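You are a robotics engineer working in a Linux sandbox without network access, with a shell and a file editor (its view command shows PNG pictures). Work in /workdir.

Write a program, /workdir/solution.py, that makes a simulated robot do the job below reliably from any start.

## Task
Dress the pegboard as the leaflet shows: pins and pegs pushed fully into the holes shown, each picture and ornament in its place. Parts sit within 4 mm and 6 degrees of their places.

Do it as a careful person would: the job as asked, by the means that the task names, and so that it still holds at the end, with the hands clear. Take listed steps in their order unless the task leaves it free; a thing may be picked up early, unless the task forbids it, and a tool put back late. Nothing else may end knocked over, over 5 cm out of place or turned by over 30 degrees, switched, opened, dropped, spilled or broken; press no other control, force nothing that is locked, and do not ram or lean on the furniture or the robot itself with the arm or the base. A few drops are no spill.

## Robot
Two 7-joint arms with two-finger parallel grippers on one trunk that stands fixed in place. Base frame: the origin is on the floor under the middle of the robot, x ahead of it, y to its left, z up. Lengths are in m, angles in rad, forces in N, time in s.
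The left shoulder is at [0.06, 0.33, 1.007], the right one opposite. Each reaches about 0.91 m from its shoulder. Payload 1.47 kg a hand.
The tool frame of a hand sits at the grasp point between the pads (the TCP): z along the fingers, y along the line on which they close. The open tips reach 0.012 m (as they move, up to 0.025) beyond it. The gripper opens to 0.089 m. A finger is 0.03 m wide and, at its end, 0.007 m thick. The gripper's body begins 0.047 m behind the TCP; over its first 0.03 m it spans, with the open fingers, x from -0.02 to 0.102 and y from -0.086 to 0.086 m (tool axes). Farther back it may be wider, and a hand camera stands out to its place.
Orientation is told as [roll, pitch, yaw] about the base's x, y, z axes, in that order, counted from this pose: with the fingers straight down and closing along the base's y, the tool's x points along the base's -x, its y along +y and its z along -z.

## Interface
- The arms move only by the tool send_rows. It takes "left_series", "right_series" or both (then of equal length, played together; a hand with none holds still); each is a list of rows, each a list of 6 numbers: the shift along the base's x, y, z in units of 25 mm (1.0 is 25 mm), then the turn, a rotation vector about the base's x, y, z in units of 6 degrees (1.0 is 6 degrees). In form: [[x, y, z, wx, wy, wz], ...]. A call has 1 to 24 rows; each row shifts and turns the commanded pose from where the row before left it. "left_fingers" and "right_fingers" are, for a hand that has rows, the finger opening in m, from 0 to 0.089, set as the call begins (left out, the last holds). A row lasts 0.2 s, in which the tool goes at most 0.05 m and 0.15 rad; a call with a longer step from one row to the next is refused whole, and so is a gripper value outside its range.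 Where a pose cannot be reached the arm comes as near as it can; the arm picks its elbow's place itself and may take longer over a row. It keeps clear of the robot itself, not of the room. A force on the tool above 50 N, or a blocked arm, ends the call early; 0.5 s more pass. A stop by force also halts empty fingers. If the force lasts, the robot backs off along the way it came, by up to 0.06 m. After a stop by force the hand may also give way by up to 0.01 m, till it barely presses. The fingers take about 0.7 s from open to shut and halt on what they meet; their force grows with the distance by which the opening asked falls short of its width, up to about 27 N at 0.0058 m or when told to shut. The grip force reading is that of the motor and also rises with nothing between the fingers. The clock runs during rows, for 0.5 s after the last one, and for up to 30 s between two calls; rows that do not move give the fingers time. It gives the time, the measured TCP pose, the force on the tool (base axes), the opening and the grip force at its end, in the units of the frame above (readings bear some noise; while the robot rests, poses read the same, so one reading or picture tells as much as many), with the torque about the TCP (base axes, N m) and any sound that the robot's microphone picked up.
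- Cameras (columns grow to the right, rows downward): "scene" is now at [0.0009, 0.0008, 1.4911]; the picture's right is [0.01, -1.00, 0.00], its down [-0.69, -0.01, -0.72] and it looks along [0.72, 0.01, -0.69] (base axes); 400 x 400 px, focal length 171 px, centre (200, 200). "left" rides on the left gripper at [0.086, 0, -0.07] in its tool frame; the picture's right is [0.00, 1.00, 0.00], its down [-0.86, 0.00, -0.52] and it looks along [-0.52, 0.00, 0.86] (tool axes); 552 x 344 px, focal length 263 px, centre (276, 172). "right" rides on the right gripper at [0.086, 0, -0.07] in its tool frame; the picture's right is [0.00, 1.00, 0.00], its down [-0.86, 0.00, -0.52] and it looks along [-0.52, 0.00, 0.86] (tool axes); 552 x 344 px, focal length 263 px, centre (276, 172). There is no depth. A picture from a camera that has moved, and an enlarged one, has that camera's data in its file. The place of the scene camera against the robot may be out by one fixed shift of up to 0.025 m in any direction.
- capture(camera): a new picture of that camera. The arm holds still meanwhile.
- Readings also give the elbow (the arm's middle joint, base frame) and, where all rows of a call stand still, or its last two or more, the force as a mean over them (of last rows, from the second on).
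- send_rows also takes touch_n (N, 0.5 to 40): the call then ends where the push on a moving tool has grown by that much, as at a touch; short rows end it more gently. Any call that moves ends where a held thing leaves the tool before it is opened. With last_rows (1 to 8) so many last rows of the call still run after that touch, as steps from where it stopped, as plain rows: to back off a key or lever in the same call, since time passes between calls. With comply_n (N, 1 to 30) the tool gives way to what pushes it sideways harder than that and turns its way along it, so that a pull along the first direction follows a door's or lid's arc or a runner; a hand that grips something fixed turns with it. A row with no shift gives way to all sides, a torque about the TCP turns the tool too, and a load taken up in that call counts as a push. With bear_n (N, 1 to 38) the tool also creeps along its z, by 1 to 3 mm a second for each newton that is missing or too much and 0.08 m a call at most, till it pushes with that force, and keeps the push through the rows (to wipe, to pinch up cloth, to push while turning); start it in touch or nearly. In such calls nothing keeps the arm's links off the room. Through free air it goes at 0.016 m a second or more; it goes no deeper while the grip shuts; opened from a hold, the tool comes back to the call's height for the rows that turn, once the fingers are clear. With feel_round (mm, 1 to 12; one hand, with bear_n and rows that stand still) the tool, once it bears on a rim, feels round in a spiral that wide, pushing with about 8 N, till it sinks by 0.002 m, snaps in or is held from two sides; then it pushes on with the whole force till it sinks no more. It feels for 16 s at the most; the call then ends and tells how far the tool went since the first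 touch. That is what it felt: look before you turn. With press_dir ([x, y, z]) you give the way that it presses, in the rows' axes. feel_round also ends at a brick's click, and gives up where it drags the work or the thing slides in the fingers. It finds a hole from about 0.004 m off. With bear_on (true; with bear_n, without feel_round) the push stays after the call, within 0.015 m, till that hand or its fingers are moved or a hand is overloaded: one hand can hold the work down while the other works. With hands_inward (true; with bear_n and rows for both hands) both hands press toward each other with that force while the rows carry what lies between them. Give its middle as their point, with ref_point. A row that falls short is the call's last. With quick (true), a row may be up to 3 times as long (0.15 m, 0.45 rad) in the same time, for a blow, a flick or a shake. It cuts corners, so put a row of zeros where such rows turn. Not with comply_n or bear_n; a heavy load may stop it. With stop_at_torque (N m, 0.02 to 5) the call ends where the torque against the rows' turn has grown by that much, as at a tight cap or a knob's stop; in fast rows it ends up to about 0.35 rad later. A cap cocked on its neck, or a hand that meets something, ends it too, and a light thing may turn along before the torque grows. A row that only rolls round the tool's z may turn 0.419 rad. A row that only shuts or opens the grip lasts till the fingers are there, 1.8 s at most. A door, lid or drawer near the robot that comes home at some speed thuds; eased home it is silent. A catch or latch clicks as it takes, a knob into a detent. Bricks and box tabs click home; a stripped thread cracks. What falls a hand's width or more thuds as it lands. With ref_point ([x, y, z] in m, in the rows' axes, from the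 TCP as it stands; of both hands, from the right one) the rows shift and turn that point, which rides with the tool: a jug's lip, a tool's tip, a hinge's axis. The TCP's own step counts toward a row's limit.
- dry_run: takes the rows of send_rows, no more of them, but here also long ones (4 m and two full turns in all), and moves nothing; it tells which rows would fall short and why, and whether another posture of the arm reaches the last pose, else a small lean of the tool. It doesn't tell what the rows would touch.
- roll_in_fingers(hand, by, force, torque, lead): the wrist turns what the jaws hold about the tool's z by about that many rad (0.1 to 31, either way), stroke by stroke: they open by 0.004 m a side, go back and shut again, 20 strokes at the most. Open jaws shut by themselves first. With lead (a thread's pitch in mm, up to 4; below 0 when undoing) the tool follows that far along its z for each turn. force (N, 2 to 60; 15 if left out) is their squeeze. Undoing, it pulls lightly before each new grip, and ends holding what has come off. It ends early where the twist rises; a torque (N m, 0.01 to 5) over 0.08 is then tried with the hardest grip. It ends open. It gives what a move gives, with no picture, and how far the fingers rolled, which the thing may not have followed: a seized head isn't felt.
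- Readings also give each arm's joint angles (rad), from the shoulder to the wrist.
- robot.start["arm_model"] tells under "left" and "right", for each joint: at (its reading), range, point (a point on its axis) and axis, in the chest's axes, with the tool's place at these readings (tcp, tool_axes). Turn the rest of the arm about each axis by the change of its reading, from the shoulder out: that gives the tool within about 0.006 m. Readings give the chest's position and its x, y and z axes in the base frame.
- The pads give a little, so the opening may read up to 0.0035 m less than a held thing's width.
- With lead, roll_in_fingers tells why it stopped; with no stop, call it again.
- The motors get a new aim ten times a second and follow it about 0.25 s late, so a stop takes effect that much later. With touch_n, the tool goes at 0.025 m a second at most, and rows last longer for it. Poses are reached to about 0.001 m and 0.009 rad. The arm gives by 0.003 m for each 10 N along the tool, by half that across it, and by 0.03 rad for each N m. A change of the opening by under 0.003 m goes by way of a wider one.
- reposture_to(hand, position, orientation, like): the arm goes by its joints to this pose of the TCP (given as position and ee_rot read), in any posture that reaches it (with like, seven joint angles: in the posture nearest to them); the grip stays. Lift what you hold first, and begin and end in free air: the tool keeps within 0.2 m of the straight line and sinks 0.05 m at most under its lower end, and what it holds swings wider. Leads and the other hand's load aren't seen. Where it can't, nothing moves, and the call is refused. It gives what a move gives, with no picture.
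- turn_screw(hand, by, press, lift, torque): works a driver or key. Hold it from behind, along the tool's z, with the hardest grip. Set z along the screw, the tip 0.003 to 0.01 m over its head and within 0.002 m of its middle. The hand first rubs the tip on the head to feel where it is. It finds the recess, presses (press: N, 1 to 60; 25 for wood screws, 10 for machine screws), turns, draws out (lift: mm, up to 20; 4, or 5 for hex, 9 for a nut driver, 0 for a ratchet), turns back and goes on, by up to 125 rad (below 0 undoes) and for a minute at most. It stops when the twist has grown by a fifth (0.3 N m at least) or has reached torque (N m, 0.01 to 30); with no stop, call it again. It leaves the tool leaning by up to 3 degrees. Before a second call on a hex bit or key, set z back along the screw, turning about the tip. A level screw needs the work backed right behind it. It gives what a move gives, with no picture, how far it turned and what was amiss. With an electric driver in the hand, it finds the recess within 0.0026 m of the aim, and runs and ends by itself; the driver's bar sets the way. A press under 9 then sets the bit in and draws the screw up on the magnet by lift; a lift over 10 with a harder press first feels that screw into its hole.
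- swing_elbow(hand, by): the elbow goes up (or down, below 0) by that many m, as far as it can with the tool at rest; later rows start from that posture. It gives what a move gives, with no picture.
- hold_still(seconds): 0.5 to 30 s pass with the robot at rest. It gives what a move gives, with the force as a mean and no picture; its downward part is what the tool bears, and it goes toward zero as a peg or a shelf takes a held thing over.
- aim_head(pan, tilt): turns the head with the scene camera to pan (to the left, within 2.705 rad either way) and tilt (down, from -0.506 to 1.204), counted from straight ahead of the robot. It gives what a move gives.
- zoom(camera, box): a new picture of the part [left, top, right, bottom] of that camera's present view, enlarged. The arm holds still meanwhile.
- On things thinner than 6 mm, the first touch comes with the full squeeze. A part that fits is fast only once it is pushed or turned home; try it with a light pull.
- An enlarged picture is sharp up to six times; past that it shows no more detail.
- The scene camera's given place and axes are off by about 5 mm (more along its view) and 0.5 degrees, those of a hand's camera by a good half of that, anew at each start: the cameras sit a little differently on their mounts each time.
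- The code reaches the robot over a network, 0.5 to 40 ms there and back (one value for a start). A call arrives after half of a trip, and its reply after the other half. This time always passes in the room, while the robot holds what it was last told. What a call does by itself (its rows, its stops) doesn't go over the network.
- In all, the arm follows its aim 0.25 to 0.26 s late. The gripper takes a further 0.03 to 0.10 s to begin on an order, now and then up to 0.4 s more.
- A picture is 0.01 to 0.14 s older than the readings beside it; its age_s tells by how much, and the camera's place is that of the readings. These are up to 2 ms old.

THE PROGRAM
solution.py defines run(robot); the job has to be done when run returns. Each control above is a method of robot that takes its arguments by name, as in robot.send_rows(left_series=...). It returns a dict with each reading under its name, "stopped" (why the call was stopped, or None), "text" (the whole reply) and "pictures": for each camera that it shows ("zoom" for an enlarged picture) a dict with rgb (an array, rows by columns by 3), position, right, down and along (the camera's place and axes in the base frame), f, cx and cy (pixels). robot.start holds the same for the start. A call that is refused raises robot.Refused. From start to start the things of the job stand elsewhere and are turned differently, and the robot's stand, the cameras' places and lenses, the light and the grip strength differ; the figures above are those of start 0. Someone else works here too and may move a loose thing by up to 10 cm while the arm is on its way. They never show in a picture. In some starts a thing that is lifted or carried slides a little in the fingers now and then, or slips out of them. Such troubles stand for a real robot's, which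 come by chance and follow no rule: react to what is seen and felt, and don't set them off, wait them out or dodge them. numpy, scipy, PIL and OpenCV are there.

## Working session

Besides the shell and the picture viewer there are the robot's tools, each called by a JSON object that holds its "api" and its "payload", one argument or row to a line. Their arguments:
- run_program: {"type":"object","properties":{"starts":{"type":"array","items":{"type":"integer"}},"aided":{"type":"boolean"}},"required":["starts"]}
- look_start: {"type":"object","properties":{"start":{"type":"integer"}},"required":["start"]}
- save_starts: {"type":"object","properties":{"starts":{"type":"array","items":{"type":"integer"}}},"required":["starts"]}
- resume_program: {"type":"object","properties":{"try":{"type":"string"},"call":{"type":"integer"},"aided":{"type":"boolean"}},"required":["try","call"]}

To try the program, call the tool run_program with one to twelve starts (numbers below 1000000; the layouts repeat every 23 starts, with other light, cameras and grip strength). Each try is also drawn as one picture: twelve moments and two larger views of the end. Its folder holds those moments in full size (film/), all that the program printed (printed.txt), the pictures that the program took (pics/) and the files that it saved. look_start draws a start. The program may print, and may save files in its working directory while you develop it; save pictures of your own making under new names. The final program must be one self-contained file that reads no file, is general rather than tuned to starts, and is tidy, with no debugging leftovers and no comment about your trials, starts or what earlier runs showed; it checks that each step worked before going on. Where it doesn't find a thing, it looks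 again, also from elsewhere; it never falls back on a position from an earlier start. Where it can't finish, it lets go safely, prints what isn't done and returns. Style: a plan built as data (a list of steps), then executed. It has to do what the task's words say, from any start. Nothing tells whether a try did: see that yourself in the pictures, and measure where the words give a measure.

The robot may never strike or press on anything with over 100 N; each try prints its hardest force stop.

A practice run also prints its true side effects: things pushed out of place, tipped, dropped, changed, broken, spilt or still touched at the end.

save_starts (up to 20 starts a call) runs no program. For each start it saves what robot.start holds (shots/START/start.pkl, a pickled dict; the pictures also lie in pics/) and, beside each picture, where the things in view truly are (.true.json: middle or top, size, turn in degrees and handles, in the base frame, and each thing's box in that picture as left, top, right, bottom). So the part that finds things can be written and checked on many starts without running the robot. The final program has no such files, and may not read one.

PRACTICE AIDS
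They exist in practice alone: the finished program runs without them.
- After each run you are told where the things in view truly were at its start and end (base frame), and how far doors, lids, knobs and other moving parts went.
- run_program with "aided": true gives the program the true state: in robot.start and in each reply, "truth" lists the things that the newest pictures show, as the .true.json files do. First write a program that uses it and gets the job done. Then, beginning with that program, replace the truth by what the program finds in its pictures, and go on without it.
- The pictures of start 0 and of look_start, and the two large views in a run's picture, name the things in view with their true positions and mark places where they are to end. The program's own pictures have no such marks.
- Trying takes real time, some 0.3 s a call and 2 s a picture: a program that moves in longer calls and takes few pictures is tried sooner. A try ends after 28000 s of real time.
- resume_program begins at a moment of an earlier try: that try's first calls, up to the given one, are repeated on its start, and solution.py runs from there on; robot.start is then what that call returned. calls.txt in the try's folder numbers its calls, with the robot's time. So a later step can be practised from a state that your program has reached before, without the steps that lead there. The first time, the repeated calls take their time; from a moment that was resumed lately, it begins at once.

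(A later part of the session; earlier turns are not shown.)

```bash
cd /workdir && cat src/c_zfit.py
```

```text
# ---------------------------------------------------------------------------------------------- measuring a part

def along_polygon(corners, pixels, spacing):
    """Points at even steps round a polygon as it shows in a picture, and the picture's normals there."""
    sides = np.roll(pixels, -1, 0) - pixels
    lengths = np.linalg.norm(sides, axis=1) + 1e-9
    ends = np.cumsum(lengths)
    steps = np.arange(spacing / 2, ends[-1], spacing)
    side = np.searchsorted(ends, steps)
    share = 1 - (ends[side] - steps) / lengths[side]
    points = corners[side] + share[:, None] * (np.roll(corners, -1, 0) - corners)[side]
    return points, (sides[:, ::-1] * (1, -1) / lengths[:, None])[side]


def outline(shape, pose, view, room):
    """Points of a part (base frame) that should show as edges, with their normals in the picture."""
    spacing = max(0.0015 * view.scale(pose(shape.middle)), 3)
    hulls = []
    for body in shape.bodies:
        pixels = view.project(pose(body))
        order = cv2.convexHull(pixels.astype(np.float32), returnPoints=False).ravel()
        hulls.append((pose(body[order]), pixels[order]))
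    points, normals = map(np.vstack, zip(*[along_polygon(*hull, spacing) for hull in hulls]))
    beside, covered = view.project(points) + normals, np.zeros(len(points), bool)
    for _, pixels in hulls:
        outward = (np.roll(pixels, -1, 0) - pixels)[:, ::-1] * (1, -1)
        covered |= (beside @ outward.T <= (pixels * outward).sum(1)).all(1)
    found, eye = [(points[~covered], normals[~covered])], view.pose.p
    for face in map(pose, shape.faces):
        if unit(np.cross(face[1] - face[0], face[2] - face[1])) @ unit(eye - face[0]) > 0.1:
            found.append(along_polygon(face, view.project(face), 1.5 * spacing))
    points, normals = map(np.vstack, zip(*found))
    shown = sample(view.clear, view.project(points)) > 0.99 if len(points) else np.zeros(0, bool)
    points, normals = points[shown], normals[shown]
    if len(points):
        rays = points[:, None] + unit(eye - points)[:, None] * np.geomspace(0.002, 0.09, 12)[:, None]
        shown = room.distance(rays).min(1) > -0.0003
        points, normals = points[shown], normals[shown]
    return points, normals


def edges_near(view, pixels, normals, reach):
    """Offsets (pixels) and strengths (0 to 1) of the clearest edges across each outline point."""
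    offsets = np.arange(-reach - 3, reach + 4)
    places = (pixels[:, None, None] + normals[:, None, None] * offsets[:, None, None]
              + (normals[:, ::-1] * (1, -1))[:, None, None] * np.array([-1.5, 0, 1.5])[:, None])
    colours = sample(view.rgb.astype(np.float32), places.clip(0, view.size - 1)).mean(2)
    change = (2 * (colours[:, 3:-1] - colours[:, 1:-3]) + colours[:, 4:] - colours[:, :-4]) / 3
    level = colours[:, 2:-2].mean(2) + 25
    slope = np.hypot(change.mean(2), 2.5 * change.std(2))
    before, here, after = slope[:, :-2], slope[:, 1:-1], slope[:, 2:]
    contrast = here / level[:, 1:-1] * ((here > before) & (here >= after))
    exact = offsets[3:-3] + (after - before) / (2 * np.maximum(2 * here - before - after, 1e-6))
    best = np.argsort(-contrast, axis=1)[:, :5]
    contrast = np.take_along_axis(contrast, best, 1)
    return np.take_along_axis(exact, best, 1).clip(-reach, reach), contrast ** 2 / (contrast ** 2 + 0.08 ** 2)


def freedom(shifts=(), turns=()):
    """Ways in which a part may have moved: rows of (shift, turn about its middle), each at its full extent."""
    return np.array([np.r_[shift, 0, 0, 0] for shift in shifts] + [np.r_[0, 0, 0, axis] for axis in turns])


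def fit_edges(shape, pose, views, ways, room, spans=(1, 0.4, 0.15)):
    """The pose within `ways` whose outline lies best on edges, and the share of the outline that does.

    The search narrows down by `spans`, shares of the ways' extent, and ends with least squares.
    """
    middle, random = pose(shape.middle), np.random.default_rng(0)
    radius = np.linalg.norm(shape.vertices - shape.middle, axis=1).max()
    extent = np.max(np.linalg.norm(ways[:, :3], axis=1) + radius * np.linalg.norm(ways[:, 3:], axis=1))

    def moved(amounts):
        shift = amounts @ ways
        return Pose(middle + shift[:3], turn(shift[3:])) @ pose.shifted(-middle)

    amounts, share = np.zeros(len(ways)), 0.0
    for span in (*spans, 0, 0):
        rates, offsets, strengths, widths = [], [], [], []
        for view in views:
            points, normals = outline(shape, moved(amounts), view, room)
            if len(points):
                pixels, scale = view.project(points), view.scale(middle)
                motion = ways[:, None, :3] + np.cross(ways[:, None, 3:], points - middle)
                rates.append(((view.project(points + 1e-3 * motion) - pixels) * normals).sum(2).T / 1e-3)
                offset, strength = edges_near(view, pixels, normals, int(span * extent * scale) + 6)
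                offsets.append(offset)
                strengths.append(strength)
                widths.append(np.full((len(points), 1), np.hypot(0.9, max(span * extent / 10, 0.0003) * scale)))
        if sum(map(len, rates)) < 12:
            return pose, 0.0
        rates, offsets, strengths, widths = map(np.vstack, (rates, offsets, strengths, widths))
        if span:
            some = random.permutation(len(rates))[:200]
            best = np.zeros((1, len(ways)))
            for spread in (1, 0.35, 0.15):
                count = min(12 ** len(ways), 1500)
                steps = random.uniform(-spread * span, spread * span, (count, len(ways)))
                trials = np.vstack([best, best[np.arange(count) % len(best)] + steps])
                misses = ((offsets[some] - (trials @ rates[some].T)[..., None]) / widths[some]).astype(np.float32)
                support = (strengths[some] / (1 + misses ** 2)).max(2).mean(1)
                best = trials[np.argsort(0.03 * ((amounts + trials) ** 2).sum(1) - support)[:12]]
            amounts = amounts + best[0]
            continue
        change = np.zeros(len(ways))
        for _ in range(4):
            support = strengths * np.exp(-0.5 * ((offsets - (rates @ change)[:, None]) / widths) ** 2)
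            weights = support.max(1) / widths[:, 0] ** 2 * min(1, 40 / len(rates))
            aims = offsets[np.arange(len(rates)), support.argmax(1)]
            change = np.linalg.solve(rates.T * weights @ rates + 4 * np.eye(len(ways)),
                                     rates.T * weights @ aims - 4 * amounts)
        amounts, share = amounts + change, support.max(1).mean()
    return moved(amounts), share


def measure(shape, pose, views, ways, room):
    """Like fit_edges, but a fit close by counts unless one farther off is clearly better."""
    near, far = [fit_edges(shape, pose, views, ways, room, spans) for spans in ((0.15,), (1, 0.4, 0.15))]
    return far if far[1] > near[1] + 0.07 else near


# ---------------------------------------------------------------------------------------------- finding the parts

# Logarithms of red/green, blue/green and brightness, less those of the table; then the spread of brightness.
COLOURS = {
    "table": (0, 0, -0.05, 0.4), "beech": (0.36, -0.15, 0.42, 0.35), "oak": (0.44, -0.2, 0.3, 0.25),
    "card": (0.45, -0.18, 0.36, 0.25),
    "brass": (0.4, -0.85, -0.3, 0.9), "gold": (0.39, -0.55, 0.25, 0.35), "ochre": (0.43, -0.8, 0.05, 0.4),
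    "yellow": (0.33, -0.9, 0.45, 0.3), "black": (0.24, 0.09, -0.4, 0.3), "coal": (0.31, -0.08, -0.95, 0.35), "slate": (0.08, 0.16, -0.2, 0.35),
    "white": (0.2, 0.12, 0.92, 0.2), "cream": (0.22, 0.05, 0.82, 0.2), "pale": (0.18, 0.1, 0.8, 0.25),
    "wax": (0.24, 0.03, 0.6, 0.35), "sky": (0.1, 0.2, 0.76, 0.2), "blue": (-0.16, 0.38, -0.2, 0.4),
    "red": (0.87, 0.03, -0.05, 0.3), "scarlet": (1.3, -0.22, -0.1, 0.3), "clay": (0.77, -0.4, -0.7, 0.6),
    "green": (-0.12, -0.05, -0.03, 0.25), "lawn": (0, -0.43, 0.15, 0.25), "leaf": (-0.12, -0.42, -0.15, 0.3),
}
CELL = 0.002
SHADE = np.float32([0.04, -0.08, -0.85])  # how the tones of a steep face differ from those of one that faces up


def tones(view, table):
    """A picture as colour ratios and brightness relative to the table."""
    light = np.log(cv2.GaussianBlur(view.rgb, (0, 0), 0.7).astype(np.float32) + 6)
    image = np.dstack([light[..., 0] - light[..., 1], light[..., 2] - light[..., 1], light.mean(2)])
    grid = np.mgrid[TABLE_FRONT:0:0.005, -TABLE_SIDE:TABLE_SIDE:0.005, :1].reshape(3, -1).T
    pixels = view.project(table(grid))
    shown = sample(view.clear, pixels) > 0.99
    if shown.sum() < 20:
        return image
    seen = sample(image, pixels[shown])
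    return image - np.median(seen[seen[:, 0] <= np.percentile(seen[:, 0], 50)], axis=0)


def likeness(image, colour, steep=False):
    """How like a colour each pixel of an image of tones is, from 0 to 1."""
    *mean, spread = COLOURS[colour]
    spreads = np.array([0.06 + 0.17 * abs(mean[0]), 0.06 + 0.27 * abs(mean[1]), spread], np.float32)
    misses = image - np.float32(mean)
    if steep:
        misses -= SHADE * (misses[..., 2:] / SHADE[2]).clip(0.3, 1.2)
    return 1 / (1 + (((misses / spreads) ** 2).sum(-1) / 5) ** 3)


def not_bare(view, image, table):
    """A mask that leaves out the fingers and the bare table: its colour with no edge near."""
    scale = view.f * min(view.pose.R[2, 2], -0.3) / (table.p[2] - view.pose.p[2])
    window = np.ones((int(0.011 * abs(scale)) | 1,) * 2)
    even = cv2.morphologyEx(image[..., 2], cv2.MORPH_GRADIENT, window) < 0.25
    return view.clear * (1 - even * np.max([likeness(image, colour, steep) for colour in ("table", "green")
                                           for steep in (False, True)], axis=0))


class Survey:
    """What several views show on the table, told by colours and then by edges.

    It looks for parts that lie as usual in front of the board, or flat beside it (rear), or anyhow (stacked).
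    """

    MARGIN = 70

    def __init__(self, views, board, known, ruled_out=(), rear=False, stacked=False):
        self.views, self.table, self.fixtures = views, board @ Pose((0, 0, -TABLE_BELOW_TOP_ROW)), fixtures(board)
        self.known, self.ruled_out, self.rear, self.stacked = list(known), list(ruled_out), rear, stacked
        self.tones = [tones(view, self.table) for view in views]
        self.masks = [not_bare(view, image, self.table) for view, image in zip(views, self.tones)]
        near, far = (-0.02, TABLE_REAR) if rear else (TABLE_FRONT, 0)
        self.xs = np.arange(near - self.MARGIN * CELL, far + self.MARGIN * CELL, CELL)
        self.ys = np.arange(-TABLE_SIDE - self.MARGIN * CELL, TABLE_SIDE + self.MARGIN * CELL, CELL)
        self.sought, self.maps, self.counts, self.layers = None, {}, {}, {}
        self.random = np.random.default_rng(0)

    @property
    def room(self):
        return Room(self.fixtures + [solid for part in self.known for solid in part.solids()])

    def colour_maps(self, spot, steep=False):
        """For each view, how like a spot's colour its pixels are, leaving out the known parts."""
        tint = spot.colour.removeprefix("not "), steep
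        if tint not in self.maps:
            self.maps[tint] = [likeness(image, *tint) * mask for image, mask in zip(self.tones, self.masks)]
            for part in self.known:
                self.explain(part, tint)
        return self.maps[tint]

    def explain(self, part, tint):
        """Take a known part out of the maps of a tint that it might be mistaken for, unless things may lie on it."""
        own = [COLOURS[spot.colour][:3] for spot in part.shape.spots if spot.colour in COLOURS]
        if likeness(np.array(own), *tint).max() > 0.55:
            bodies = part.shape.bodies[self.stacked and not part.shape.is_round and not part.step:]
            for view, image in zip(self.views, self.maps[tint]):
                view.blank(image, map(part.pose, bodies), 3)
            self.layers = {}

    def add(self, part):
        self.known.append(part)
        for tint in self.maps:
            self.explain(part, tint)

    def match(self, shape, turnings, middles):
        """How well the colours match a part, for arrays of its axes and of places of its middle."""
        offsets = np.array([spot.point for spot in shape.spots]) - shape.middle
        points, total, count = offsets @ turnings.transpose(0, 2, 1) + middles[:, None], 0, 0
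        for index, view in enumerate(self.views):
            pixels, sight = view.project(points), np.einsum("nij,ni->nj", turnings, unit(view.pose.p - middles))
            for spot, places, shown in zip(shape.spots, pixels.transpose(1, 0, 2), sample(view.clear, pixels).T):
                facing, alike = 1, sample(self.colour_maps(spot)[index], places)
                if spot.facing is not None:
                    facing = (1.5 * sight @ spot.facing).clip(0, 1)
                    if self.stacked:
                        shaded = sample(self.colour_maps(spot, steep=True)[index], places)
                        alike = np.where(turnings[:, 2] @ spot.facing < 0.7, shaded, alike)
                total = total + facing * alike * (1 if spot.colour in COLOURS else -0.4)
                count = count + facing * shown * (spot.colour in COLOURS)
        return total / (count + 1)

    def credit(self, shape, pose, ways):
        """A pose refined by its edges, and how credible it is by these and its colours."""
        room = self.room
        fitted, share = fit_edges(shape, pose, self.views, ways, room)
        match = self.match(shape, np.array([pose.R, fitted.R]), np.array([pose(shape.middle), fitted(shape.middle)]))
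        apart = shape.is_round or (room.distance(fitted(shape.balls[:, :3])) > 0).mean() > 0.9
        return match.max() * share * (apart and room.distance(fitted(shape.middle)) > 0.002), fitted

    # -- all over the table, for parts that lie flat

    def from_above(self, images, height):
        """The sum of an image for each view, laid on the cells at a height."""
        total = 0
        for view, image in zip(self.views, images):
            corner = view.pose.inv @ self.table @ Pose((self.xs[0], self.ys[0], height))
            lens = np.c_[view.f * np.eye(3, 2), [*view.centre, 1]]
            total = total + cv2.warpPerspective(image, lens @ np.c_[CELL * corner.R[:, 1::-1], corner.p],
                                                (len(self.ys), len(self.xs)), flags=cv2.INTER_LINEAR | cv2.WARP_INVERSE_MAP)
        return total

    def layer(self, spot, height):
        """The mean likeness to a spot's colour over the views, for each cell at a height."""
        level, maps = round(height / 0.004), self.colour_maps(spot)
        if level not in self.counts:
            self.counts[level] = np.maximum(self.from_above([view.clear for view in self.views], level * 0.004), 1)
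        if (spot.colour, level) not in self.layers:
            self.layers[spot.colour, level] = self.from_above(maps, level * 0.004) / self.counts[level]
        return self.layers[spot.colour, level]

    def scores(self, shape, pose):
        """How well the colours match a part at a pose in the table's frame, shifted to each cell of the table."""
        shown = [spot for spot in shape.spots if spot.facing is None or pose.R[2] @ spot.facing > 0.5]
        total = 0
        for spot in shown:
            x, y, z = pose(spot.point)
            layer = self.layer(spot, max(z, 0))
            layer = layer[self.MARGIN + round(x / CELL):, self.MARGIN + round(y / CELL):]
            total = total + (1 if spot.colour in COLOURS else -0.4) * layer[:len(self.xs) - 2 * self.MARGIN,
                                                                            :len(self.ys) - 2 * self.MARGIN]
        return total / sum(spot.colour in COLOURS for spot in shown)

    def guesses(self, shape, way, rise=0, count=3):
        """The (score, pose) at which the colours best match a part that lies in a given way."""
        centred = way.pose.shifted(rise * Z - way.pose(shape.middle) * (1, 1, 0))
        poses = [Pose(R=about(2, k * 2 * np.pi / way.turns)) @ centred for k in range(way.turns)]
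        scores = np.array([self.scores(shape, pose) for pose in poses])
        best, found, room = scores.max(0), [], self.room
        while len(found) < count and best.max() > max(0.25, 0.6 * scores.max()):
            i, j = np.unravel_index(best.argmax(), best.shape)
            pose = self.table @ poses[scores[:, i, j].argmax()].shifted((self.xs[self.MARGIN + i], self.ys[self.MARGIN + j], 0))
            if room.distance(pose(shape.middle)) > -0.002:
                found.append((best.max(), pose))
            best[max(i - 10, 0):i + 11, max(j - 10, 0):j + 11] = 0
        return found

    def find(self, kind, expected=()):
        """The (credit, part) of a kind that is most credible and not yet known; the credit is 0 if none shows."""
        shape, ruled_out = SHAPES[kind], [place for other, place in self.ruled_out if other == kind]
        if kind != self.sought:
            self.sought, self.maps, self.layers = kind, {}, {}
        if self.stacked:
            guesses = [guess for way in shape.rests for rise in (0, 0.014, 0.028) for guess in self.guesses(shape, way, rise)]
            found = []
            for _, pose in sorted(guesses, key=lambda guess: -guess[0]):
                if len(found) < 5 and all(np.linalg.norm(pose(shape.middle) - other) > 0.025 for other in ruled_out):
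                    ruled_out.append(pose(shape.middle))
                    found.append(self.search(shape, pose))
        else:
            poses = [part.pose @ Pose(socket * (side, 1, 1)) for part in self.known if part.kind == "block"
                     for socket in SOCKETS.get(kind, ()) for side in (1, -1)]
            poses += [rested(shape, pose, Room(self.fixtures)) for way in shape.rests if way.usual or self.rear
                      for _, pose in self.guesses(shape, way)]
            poses = [pose for pose in [*expected, *poses]
                     if all(np.linalg.norm(pose(shape.middle) - other) > 0.025 for other in ruled_out)]
            found = [(0, Pose())]
            for pose in poses:
                if 0.85 * self.match(shape, pose.R[None], pose(shape.middle)[None])[0] > max(0.25, *(f[0] for f in found)):
                    found.append(self.credit(shape, pose, on_table(shape, pose, 0.005)))
        credit, pose = max(found, key=lambda pair: pair[0], default=(0, Pose()))
        return credit, Part(kind, pose)

    # -- near one place, for parts that lie anyhow

    def search(self, shape, guess):
        """The most credible (credit, pose) of a part that lies anyhow near a guessed pose."""
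        random, corners, count = self.random, shape.vertices[::3 if shape.is_round else 1][:96] - shape.middle, 8000
        spin = about(2, random.uniform(0, 2 * np.pi, count))
        turnings = turn(random.normal(0, 1, (count, 3)) * random.uniform(0, 0.8, (count, 1)) ** 2) @ spin
        turnings = turnings @ np.array([way.pose.R for way in shape.rests])[np.arange(count) % len(shape.rests)]
        middles = guess(shape.middle) + random.normal(0, 0.01, (count, 3))
        for spread in 0.8 ** np.arange(12):
            middles[:, 2] = np.maximum(middles[:, 2], self.table.p[2] - (turnings[:, 2] @ corners.T).min(1))
            scores = self.match(shape, turnings, middles).reshape(40, -1)
            best = scores.argmax(1) + np.arange(40) * scores.shape[1]
            poses = [Pose(middles[i], turnings[i]) @ Pose(-shape.middle) for i in best[np.argsort(-scores.max(1))]]
            steps = spread * random.normal(0, 1, (40, 30, 6)) * random.uniform(0, 1, (40, 30, 1)) * (np.arange(30) > 0)[:, None]
            middles = (middles[best, None] + 0.012 * steps[..., :3]).reshape(-1, 3)
            turnings = turn(0.4 * steps[..., 3:].reshape(-1, 3)) @ np.repeat(turnings[best], 30, 0)
        distinct = []
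        for pose in poses[:12]:
            if all(np.linalg.norm(pose(shape.middle) - other(shape.middle)) > 0.006
                   or abs(pose.R[:, 2] @ other.R[:, 2]) < 0.95 or not shape.is_round and pose.gap(other)[1] > 0.3
                   for other in distinct):
                distinct.append(pose)
        found = [self.credit(shape, pose @ flip, freedom(0.006 * np.eye(3), 0.15 * np.eye(3)))
                 for pose in [guess, *distinct[:3]] for flip in shape.flips]
        room = self.room
        flat = [rested(shape, settled(shape, pose, self.table.p[2]), Room(self.fixtures)) for _, pose in found]
        found += [(1.1 * credit, pose) for credit, pose in (self.credit(shape, pose, on_table(shape, pose, 0.006))
                                                            for pose in flat)]
        return max(found, key=lambda pair: pair[0] * sum(len(outline(shape, pair[1], view, room)[0])
                                                         for view in self.views) ** 0.4)


def rolled(shape, pose):
    """The pose of a round part that leans, rolled about its axis so that its x points down as in its rests."""
    up = pose.R[2]
    return pose @ Pose(R=about(2, np.arctan2(-up[1], -up[0]))) if shape.is_round and abs(up[2]) < 0.99 else pose


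def settled(shape, pose, level):
    """The nearest pose in which a part lies flat on a level surface."""
    pose = rolled(shape, pose)
    for _ in range(2):
        flat = max((way.pose.R[2] for way in shape.rests), key=pose.R[2].dot)
        pose = pose @ Pose(shape.middle, turn(np.cross(flat, pose.R[2]))) @ Pose(-shape.middle)
    return pose.shifted((level - pose(shape.vertices)[:, 2].min()) * Z)


def rested(shape, pose, room):
    """A pose raised, if need be, so that the part stands on a foot of the board instead of in it."""
    below = pose(shape.middle) * (1, 1, 0) + Z * (pose(shape.vertices)[:, 2].min() + 0.003)
    return pose.shifted(FOOT_HEIGHT * Z) if room.distance(below) < 0 else pose


def on_table(shape, pose, play):
    """The ways in which a part can be off while it lies as it does."""
    upright = shape.is_round and abs(pose.R[2, 2]) > 0.9
    radius = np.linalg.norm(shape.vertices - shape.middle, axis=1).max()
    return freedom([play * X, play * Y], [] if upright else [play / radius * Z])


def fixtures(board):
    """The table, the board with the space behind it, its rail and its feet."""
    table = -TABLE_BELOW_TOP_ROW
    boxes = [((0.1, 0, table - 0.1), (0.1 - TABLE_FRONT, 1.5, 0.1)), ((0.3, 0, -0.17), (0.3, BOARD_SIDE, 0.207)),
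             ((0, 0, table + 0.012), (0.004, BOARD_SIDE, 0.012))]
    boxes += [((-0.066, y, table + FOOT_HEIGHT / 2), (0.067, 0.02, FOOT_HEIGHT / 2)) for y in (-0.19, 0.19)]
    return [(board @ Pose(centre), np.array(half), False) for centre, half in boxes]


def leaflets(table, parts):
    """The space of the leaflets that lean back on both sides of the board, behind the parts that lie there."""
    places = [table.inv(part.middle) for part in parts]
    fronts = {side: max([0] + [x + 0.035 for x, y, _ in places if side * y > BOARD_SIDE]) for side in (1, -1)}
    return [(table @ Pose((front, 0, 0), about(1, 0.35)) @ Pose((0.3, 0.75 * side, 0.16)), np.array([0.3, 0.75, 0.16]), False)
            for side, front in fronts.items()]
```

```bash
cd /workdir && cat src/d_arm.py src/e_eyes.py
```

```text
# ---------------------------------------------------------------------------------------------- moving an arm

def cheapest_path(costs, is_clear):
    """Nodes from node 0 to node 1 over edges that are clear, with needless ones left out; or None."""
    for _ in range(150):
        before, path = dijkstra(costs, indices=0, return_predecessors=True)[1], [1]
        while before[path[0]] >= 0:
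            path.insert(0, before[path[0]])
        blocked = next((edge for edge in zip(path, path[1:]) if not is_clear(*edge)), None)
        if blocked is None:
            short = path[:1]
            while short[-1] != 1:
                short.append(next(node for node in reversed(path) if is_clear(short[-1], node)))
            return short if short[0] == 0 else None
        costs[blocked] = np.inf
    return None


class Arm:
    """One arm: its readings, its planning and its moves."""

    def __init__(self, job, side):
        self.job, self.side = job, side
        start = job.robot.start
        self.chain = Chain(start["arm_model"][side], start["chest position"])
        self.outward = np.sign(self.chain.shoulder[1])
        self.load, self.grip, self.grasp = None, None, None
        self.random = np.random.default_rng(0)

    def reading(self, name):
        return np.array(self.job.reply[f"{self.side}_{name}"], float)

    @property
    def pose(self):
        return Pose(self.reading("position"), from_angles(self.reading("ee_rot")))

    @property
    def q(self):
        return self.reading("joint angles")

    @property
    def opening(self):
        return float(self.reading("grip_width"))

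    @property
    def other(self):
        return next(arm for arm in self.job.arms if arm is not self)

    def balls(self):
        """The balls of the hand and of what it holds, in the tool frame."""
        balls = hand_balls(self.opening)
        if self.load:
            held = self.load.shape.balls
            balls = np.vstack([balls, np.c_[self.grip(held[:, :3]), held[:, 3]]])
        return balls

    def solids(self, q=None):
        """The whole arm, as it stands or in a posture, as obstacles for the other one."""
        centres, radii = self.chain.link_balls((self.q if q is None else q)[None])
        pose = self.pose if q is None else self.chain.pose(q)
        boxes = [(Pose(centre), np.full(3, 0.85 * radius), True) for centre, radius in zip(centres[0], radii)]
        return boxes + [(pose @ Pose((0, 0, -0.12)), np.array([0.045, 0.07, 0.145]), False),
                        (pose @ Pose((0.07, 0, -0.08)), np.array([0.035, 0.02, 0.03]), False)]

    # -- planning

    def link_clearance(self, q, room):
        centres, radii = self.chain.link_balls(q)
        return (room.distance(centres) - radii).min(1)

    def clearance(self, q, room, balls):
        """Least clearance of the links, the hand and its load, for each posture."""
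        _, _, tcp, _, axes = self.chain.frames(q)
        centres = np.einsum("nij,bj->nbi", axes, balls[:, :3]) + tcp[:, None]
        return np.minimum((room.distance(centres) - balls[:, 3]).min(1), self.link_clearance(q, room))

    def strain(self, q):
        """How awkward postures are: near a joint's end or full stretch, with the elbow low or inward."""
        elbow, wrist, _, _, _ = self.chain.frames(q)
        elbow, wrist = elbow - self.chain.shoulder, wrist - self.chain.shoulder
        return (4 * np.maximum(0.5 - self.chain.slack(q), 0) + 2 * np.maximum(1.1 - q[:, 3], 0)
                + 5 * np.maximum(0.15 - elbow[:, 2], 0) + 3 * np.maximum(0.25 - abs(q[:, 1]), 0)
                + 4 * np.maximum(self.outward * (0.6 * wrist[:, 1] - elbow[:, 1]), 0) + 3 * np.maximum(-q[:, 5], 0))

    def postures(self, pose, room):
        """Clear postures at a pose and their costs, the cheapest first."""
        q = self.chain.postures(pose)
        if len(q):
            q = q[self.link_clearance(q, room) > 0.012]
        if not len(q):
            return q, np.zeros(0)
        cost = self.strain(q) + 0.15 * np.linalg.norm(q - self.q, axis=1)
        order = np.argsort(cost)
        return q[order], cost[order]

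    def posture_for(self, poses, room):
        """A posture at the first pose from which straight moves reach the others, and its cost; or None."""
        options, costs = self.postures(poses[0], room)
        course = [a.towards(b, share) for a, b in zip(poses, poses[1:]) for share in (0.5, 1.0)]
        for q, cost in list(zip(options, costs))[:24:4]:
            trail = self.chain.follow(q, course) if course else q[None]
            if trail is not None and self.link_clearance(trail, room).min() > 0.012:
                return q, max(cost, self.strain(trail).max())
        return None

    def route(self, goal, room, over_table):
        """Postures to go through so that moves by the joints reach a goal posture clear of everything, or None."""
        ends, balls = np.array([self.q, goal]), self.balls()
        end_gaps, end_places = self.clearance(ends, room, balls), self.chain.frames(ends)[2]
        front = min(end_places[:, 0].min() - 0.015, self.job.table((TABLE_FRONT + 0.06, 0, 0))[0]) if over_table else 0.2

        def allowed(q):
            tcp = self.chain.frames(q)[2]
            away = np.linalg.norm(tcp[:, None] - end_places, axis=2)
            wanted = np.minimum((end_gaps - 0.003 + 0.15 * away).min(1), 0.03)
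            return (self.clearance(q, room, balls) > wanted) & (tcp[:, 0] > min(front, end_places[:, 0].min() - 0.015))

        @functools.cache
        def is_clear(a, b):
            return allowed(np.linspace(nodes[a], nodes[b], int(abs(nodes[b] - nodes[a]).max() / 0.04) + 3)).all()

        nodes = ends
        if is_clear(0, 1):
            return [goal]
        for spread in (0.15, 0.4, 0.9):
            shares = self.random.uniform(-0.1, 1.1, (200, 1)).clip(0, 1)
            noise = self.random.normal(0, spread, (200, 7)) * self.random.uniform(0, 1, (200, 1))
            places = end_places[0] + shares * (end_places[1] - end_places[0])
            places += self.random.uniform((-0.15, -0.06, -0.03), (0.08, 0.06, 0.08 + 0.15 * spread), (200, 3))
            vias = self.chain.drawn_to(ends[0] + shares * (goal - ends[0]) + noise, places)
            nodes = np.vstack([nodes, vias[allowed(vias)]])
            heights = self.chain.frames(nodes)[2][:, 2]
            costs = cdist(nodes, nodes, "sqeuclidean") + 0.3 + 3 * np.maximum(heights - end_places[:, 2].max(), 0)
            if path := cheapest_path(costs, is_clear):
                return nodes[path[1:]]
        return None

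    # -- moves

    def send(self, rows, opening=None, **options):
        """Play rows given in metres and radians; return why they were stopped, if they were."""
        series = (np.array(rows, float) / ([0.025] * 3 + [np.radians(6)] * 3)).tolist()
        for first in range(0, len(series), 24):
            arguments = {f"{self.side}_series": series[first:first + 24], **options}
            if opening is not None:
                arguments[f"{self.side}_fingers"] = float(np.clip(opening, 0, WIDE_OPEN))
            if self.job.call("send_rows", **arguments)["stopped"]:
                break
        return self.job.reply["stopped"]

    def rows_to(self, goal, stride):
        here = self.pose
        change = np.r_[goal.p - here.p, turn_of(goal.R @ here.R.T)]
        count = int(max(np.linalg.norm(change[:3]) / stride, np.linalg.norm(change[3:]) / 0.1)) + 1
        return [change / count] * count

    def move(self, goal, opening=None, stride=0.025, exact=False):
        """Go straight to a pose through free air."""
        for _ in range(3):
            stopped = self.send(self.rows_to(goal, stride) + [np.zeros(6)] * 2, opening)
            if stopped and "left the tool" not in stopped:
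                raise Setback(f"the {self.side} arm was stopped: {stopped}")
            distance, angle = self.pose.gap(goal)
            if distance < (0.0004 if exact else 0.003) and angle < (0.005 if exact else 0.02):
                return
        if distance > 0.003 or angle > 0.03:
            raise Setback(f"the {self.side} arm falls short of a pose")

    def feel(self, shift, force, stride=0.004):
        """Move slowly until the push grows by `force`; return whether it did."""
        return bool(self.send(self.rows_to(self.pose.shifted(shift), stride), touch_n=force))

    def fingers(self, opening):
        self.send([np.zeros(6)] * 5, opening)
        return self.opening

    def swing(self, goal, depth=0):
        """Go to a posture by the joints, in smaller legs if the robot refuses."""
        start, pose = self.q, self.chain.pose(goal)
        try:
            reply = self.job.call("reposture_to", hand=self.side, position=pose.p.tolist(),
                                  orientation=to_angles(pose.R), like=goal.tolist())
        except NoWay:
            if depth == 3:
                raise
            self.swing((start + goal) / 2, depth + 1)
            self.swing(goal, depth + 1)
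            return
        if reply["stopped"]:
            if depth == 3 or "left the tool" not in reply["stopped"]:
                raise Setback(f"the {self.side} arm was stopped: {reply['stopped']}")
            self.swing(goal, depth + 1)

    def travel(self, goal):
        """Go to a posture by a route that is clear of everything."""
        room = self.job.room(self)
        route = self.route(goal, room, over_table=True) if self.load else None
        if route is None and (route := self.route(goal, room, over_table=False)) is None:
            raise NoWay(f"no clear way for the {self.side} arm")
        for posture in route:
            self.swing(posture)

    def go(self, pose):
        """Travel to a pose in the best posture; False if there is none or no way there."""
        room = self.job.room(self)
        if found := room.clearance([pose], self.balls()).min() > 0.01 and self.posture_for([pose], room):
            with contextlib.suppress(NoWay):
                self.travel(found[0])
                return True
        return False

    def park(self):
        """Get out of the way of the other arm and of the head camera."""
        place = self.chain.shoulder + (0.2, 0.2 * self.outward, 0.1)
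        if np.linalg.norm(self.pose.p - place) > 0.02:
            room = self.job.room(self)
            poses = [Pose(place, about(2, yaw) @ FINGERS_DOWN) for yaw in np.arange(8) * np.pi / 4]
            options = [option for pose in poses if (option := self.posture_for([pose], room))]
            for q, _ in sorted(options, key=lambda option: option[1])[:3]:
                with contextlib.suppress(NoWay):
                    return self.travel(q)
            raise NoWay(f"the {self.side} arm cannot get out of the way")


def looking(eye, target, up):
    """The tool pose that puts a hand's camera at `eye`, aimed at `target`, with the camera side towards `up`."""
    along = unit(np.subtract(target, eye))
    right = unit(np.cross(along, up))
    return Pose(eye, np.c_[right, np.cross(along, right), along]) @ CAMERA_MOUNT.inv


# ---------------------------------------------------------------------------------------------- what the robot knows

FAINT, CREDIBLE, SURE = 0.1, 0.24, 0.35  # how well a part must show in a survey


class Bench:
    """The robot, the board and the parts, and the looks that keep track of them."""

    def __init__(self, robot):
        self.robot, self.reply = robot, robot.start
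        self.arms = [Arm(self, side) for side in HANDS]
        self.mounts = {arm.side: arm.pose.inv @ stated_pose(robot.start["pictures"][arm.side]) for arm in self.arms}
        self.mounts["scene"] = Pose()
        self.wide_views = {camera: View(camera, picture, stated_pose(picture), {camera: Pose()})
                           for camera, picture in robot.start["pictures"].items()}
        self.board, self.parts, self.table_known = None, [], False

    def call(self, name, **arguments):
        """Use a control and keep its readings; a part that has left the fingers is a setback."""
        try:
            self.reply = getattr(self.robot, name)(**arguments)
        except self.robot.Refused as refusal:
            raise NoWay(f"the robot refuses: {refusal}") from None
        for arm in self.arms:
            if arm.load:
                arm.load.pose = arm.pose @ arm.grip
                if arm.opening < arm.grasp.width - 0.006 or "left the tool" in (self.reply["stopped"] or ""):
                    lost, arm.load = arm.load, None
                    self.parts.remove(lost)
                    raise Setback(f"the {lost.kind} slipped out of the fingers")
        return self.reply

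    @property
    def table(self):
        return self.board @ Pose((0, 0, -TABLE_BELOW_TOP_ROW))

    def loose(self, kind=None):
        return [part for part in self.parts if not part.step and kind in (None, part.kind)]

    def room(self, arm=None, without=None):
        """What an arm must keep clear of; with no arm, just the things."""
        if self.board is None:
            unknown = [(Pose((1, 0, 0.5)), np.array([0.55, 2, 0.38]), False),
                       (Pose((1, 0, 0.5)), np.array([0.3, 2, 0.62]), False)]
            return Room(unknown + arm.other.solids())
        solids = fixtures(self.board) + leaflets(self.table, self.parts)
        solids += [solid for part in self.parts if part is not without and not (arm and part is arm.load)
                   for solid in part.solids()]
        if not self.table_known:
            solids.append((self.table, np.array([0.31, 1.5, 0.1]), False))
        return Room(solids + (arm.other.solids() if arm else []))

    # -- pictures

    def picture(self, camera, points=None):
        """A picture of a camera's whole view, or enlarged to show some points."""
        arm = next((arm for arm in self.arms if arm.side == camera), None)
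        if points is None:
            picture = self.robot.capture(camera=camera)["pictures"][camera]
        else:
            wide = self.wide_views[camera]
            pixels = wide.project(points, arm.pose @ self.mounts[camera] if arm else wide.pose)
            low, high = pixels.min(0), pixels.max(0)
            half = wide.size / 2 * np.clip(((high - low) / wide.size).max(), 1 / 6, 1)
            centre = np.clip((low + high) / 2, half, wide.size - half)
            picture = self.robot.zoom(camera=camera, box=[*map(float, centre - half), *map(float, centre + half)])
            picture = picture["pictures"]["zoom"]
        if arm:
            return View(camera, picture, arm.pose, self.mounts, arm.opening)
        return View(camera, picture, stated_pose(picture), self.mounts)

    def close_ups(self, part, margin):
        """Enlarged pictures of a part from both hands."""
        points = (part.pose(part.shape.vertices[::5])[:, None] + margin * AROUND).reshape(-1, 3)
        return [self.picture(side, points) for side in HANDS]

    def screens(self, part):
        """What may hide a part from a camera."""
        solids = [solid for other in self.parts if other is not part for solid in other.solids()]
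        return Room(fixtures(self.board) + solids + [solid for arm in self.arms
                                                     for solid in finger_solids(arm.pose, arm.opening)])

    def watch(self, arm, point, rises=(0.13, 0.22)):
        """Bring a free hand to look at a point from its own side, and across the plane in which a held part slides."""
        other, eyes = Room(arm.other.solids()), list(itertools.product((-0.15, -0.24), (0.27, 0.37), rises))
        eyes = list(np.array(eyes + [(-0.15, 0.12, 0.28), (-0.15, 0.3, 0.02)]) * (1, arm.outward, 1))
        if arm.other.load:
            eyes.sort(key=lambda eye: -min(abs(unit(eye) @ arm.other.pose.R[:, 1]), 0.45))
        for eye, up in itertools.product(eyes, (Z, -X, X)):
            tool = looking(point + eye, point - 0.03 * up, up)
            if other.clearance([tool], arm.balls()).min() > 0.06 and (arm.pose.gap(tool)[0] < 0.003 or arm.go(tool)):
                return

    def view_from(self, arm, eye, target, up):
        """A hand camera's picture from a place in the board's frame, or None if it can't get there."""
        if not arm.go(looking(self.board(eye), self.board(target), up)):
            return None
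        self.call("hold_still", seconds=0.5)
        return self.picture(arm.side)

    # -- the first looks

    def find_board(self):
        """Find the board and calibrate all three cameras on its holes, if need be from other places."""
        for breadth, tilt, rise in ((0.33, 0.65, 0), (0.5, 0.6, 0.03), (0.5, 0.7, -0.03)):
            sightings = [sighting for sighting in self.sight_board(breadth, tilt, rise) if len(sighting[1]) >= 4]
            if len(sightings) >= 6:
                self.board, mounts, misfit = calibrate(sightings, self.board, self.mounts)
                if misfit < 1.5:
                    return self.mounts.update(mounts)
            self.board = None
        raise Setback("the board's holes do not show clearly")

    def sight_board(self, breadth, tilt, rise):
        """Search a breadth of the room with the head, then look at the holes with the head and both hands."""
        for arm in self.arms:
            arm.park()
        self.call("aim_head", pan=0.0, tilt=tilt)
        self.call("hold_still", seconds=0.5)
        self.wide_views["scene"] = self.picture("scene")
        low, high = 0.07 - breadth, 0.07 + breadth
        view = self.picture("scene", np.array([[0.8, low - 0.15, 0.8], [0.8, high + 0.15, 1.1]]))
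        self.board, _ = search_board(view, [(0.72, 0.95), (low, high), (1.0, 1.1), (-0.08, 0.08)], 0.004)
        sightings = [self.sight_holes(self.picture("scene", self.board([[0, -0.24, -0.25], [0, 0.24, 0.04]])), 0.024)[1]]
        play = 0.04
        for arm in self.arms:
            side = np.array([1, arm.outward, 1])
            for eye, target, up in [((-0.32, 0.08, -0.06), (0, 0.02, -0.08), -Z), ((-0.22, 0.2, -0.06), (0, 0, -0.1), Y),
                                    ((-0.22, 0.04, 0.03), (0, 0.08, -0.07), Z), ((-0.17, 0.1, -0.05), (0, 0.1, -0.1), -Y)]:
                if view := self.view_from(arm, eye * side + rise * Z, target * side, up * side):
                    seen, sighting = self.sight_holes(view, play)
                    sightings.append(sighting)
                    if play > 0.02:
                        self.board, play = seen, 0.014
            arm.park()
        return sightings

    def sight_holes(self, view, play):
        yaw = turn_of(self.board.R)[2]
        seen, _ = search_board(view, [(c - play, c + play) for c in self.board.p] + [(yaw - 0.04, yaw + 0.04)], 0.002)
        return seen, (view, *measure_holes(view, seen, 0.005))

    # -- keeping track of the loose parts

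    def hand_views(self, eye, target, up):
        """Pictures of the table from places along it; `eye` and `target` have no y."""
        views = []
        for arm in self.arms:
            arm.other.park()
            arm.fingers(WIDE_OPEN)
            for y in arm.outward * np.array([0.14, 0.42]):
                views.append(self.view_from(arm, eye + y * Y, target + y * Y, up))
        self.arms[-1].park()
        return [view for view in views if view]

    def survey(self):
        """Find all loose parts anew: first those that show plainly, then the others by closer looks."""
        self.table_known, earlier = False, self.loose()
        for arm in self.arms:
            arm.park()
        self.call("hold_still", seconds=0.5)
        views = [self.picture("scene", self.table([(x, y + dy, z) for x, z in ((-0.33, 0), (TABLE_REAR, 0.04))
                                                   for dy in (-0.17, 0.17)])) for y in (-0.48, -0.16, 0.16, 0.48)]
        views += self.hand_views((-0.1, 0, 0.07), (-0.185, 0, -TABLE_BELOW_TOP_ROW), X)
        survey = Survey(views, self.board, [part for part in self.parts if part.step])
        for kind in missing(survey.known):
            before = [part for part in earlier if part.kind == kind]
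            credit, part = survey.find(kind, [old.pose for old in before])
            same = [part.pose @ flip for flip in part.shape.flips for old in before if old.is_at(part.pose @ flip)]
            if credit > CREDIBLE and same:
                survey.add(Part(kind, same[0]))
            elif credit > SURE and not earlier and not part.has_toppled:
                survey.add(part)
            elif credit > FAINT:
                survey.ruled_out.append((kind, part.middle))
        self.parts = survey.known
        for kind in missing(self.parts):
            self.seek(kind, views)
        self.table_known = True

    def hints(self, kind, views):
        """Guesses at a missing part; all but the first come with the help of views from the front."""
        tried = []
        for stacked, rear in ((False, False), (False, True), (True, False)):
            if rear:
                views = views + self.hand_views((-0.36, 0, -0.06), (-0.1, 0, -TABLE_BELOW_TOP_ROW), Z)
            survey = Survey(views, self.board, self.parts, tried, rear, stacked)
            for _ in range(3 if stacked else 2):
                credit, part = survey.find(kind)
                if credit < (FAINT if stacked else SURE if rear else 2 * FAINT):
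                    break
                survey.ruled_out.append((kind, part.middle))
                yield part
            tried = survey.ruled_out

    def seek(self, kind, views):
        """Look from four sides at each place that hints at a missing part, until it shows for sure."""
        best = (CREDIBLE, None)
        for hint in self.hints(kind, views):
            close = []
            for rises in ((0.26, 0.2), (0.15, 0.2)):
                for arm in self.arms:
                    self.watch(arm, hint.middle, rises)
                close += [self.picture(side, hint.middle + 0.075 * AROUND) for side in HANDS]
            found = Survey(close, self.board, self.parts, stacked=True).search(hint.shape, hint.pose)
            self.note("seek", Part(kind, found[1]), found[0])
            best = max(best, found, key=lambda pair: pair[0])
            if best[0] > SURE:
                break
        if best[1]:
            self.parts.append(Part(kind, best[1]))


def missing(parts):
    """The kinds of the parts that belong to the set but are not among these."""
    counts = STOCK - Counter(part.kind for part in parts)
    return [kind for kind in SHAPES for _ in range(counts[kind])]
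```

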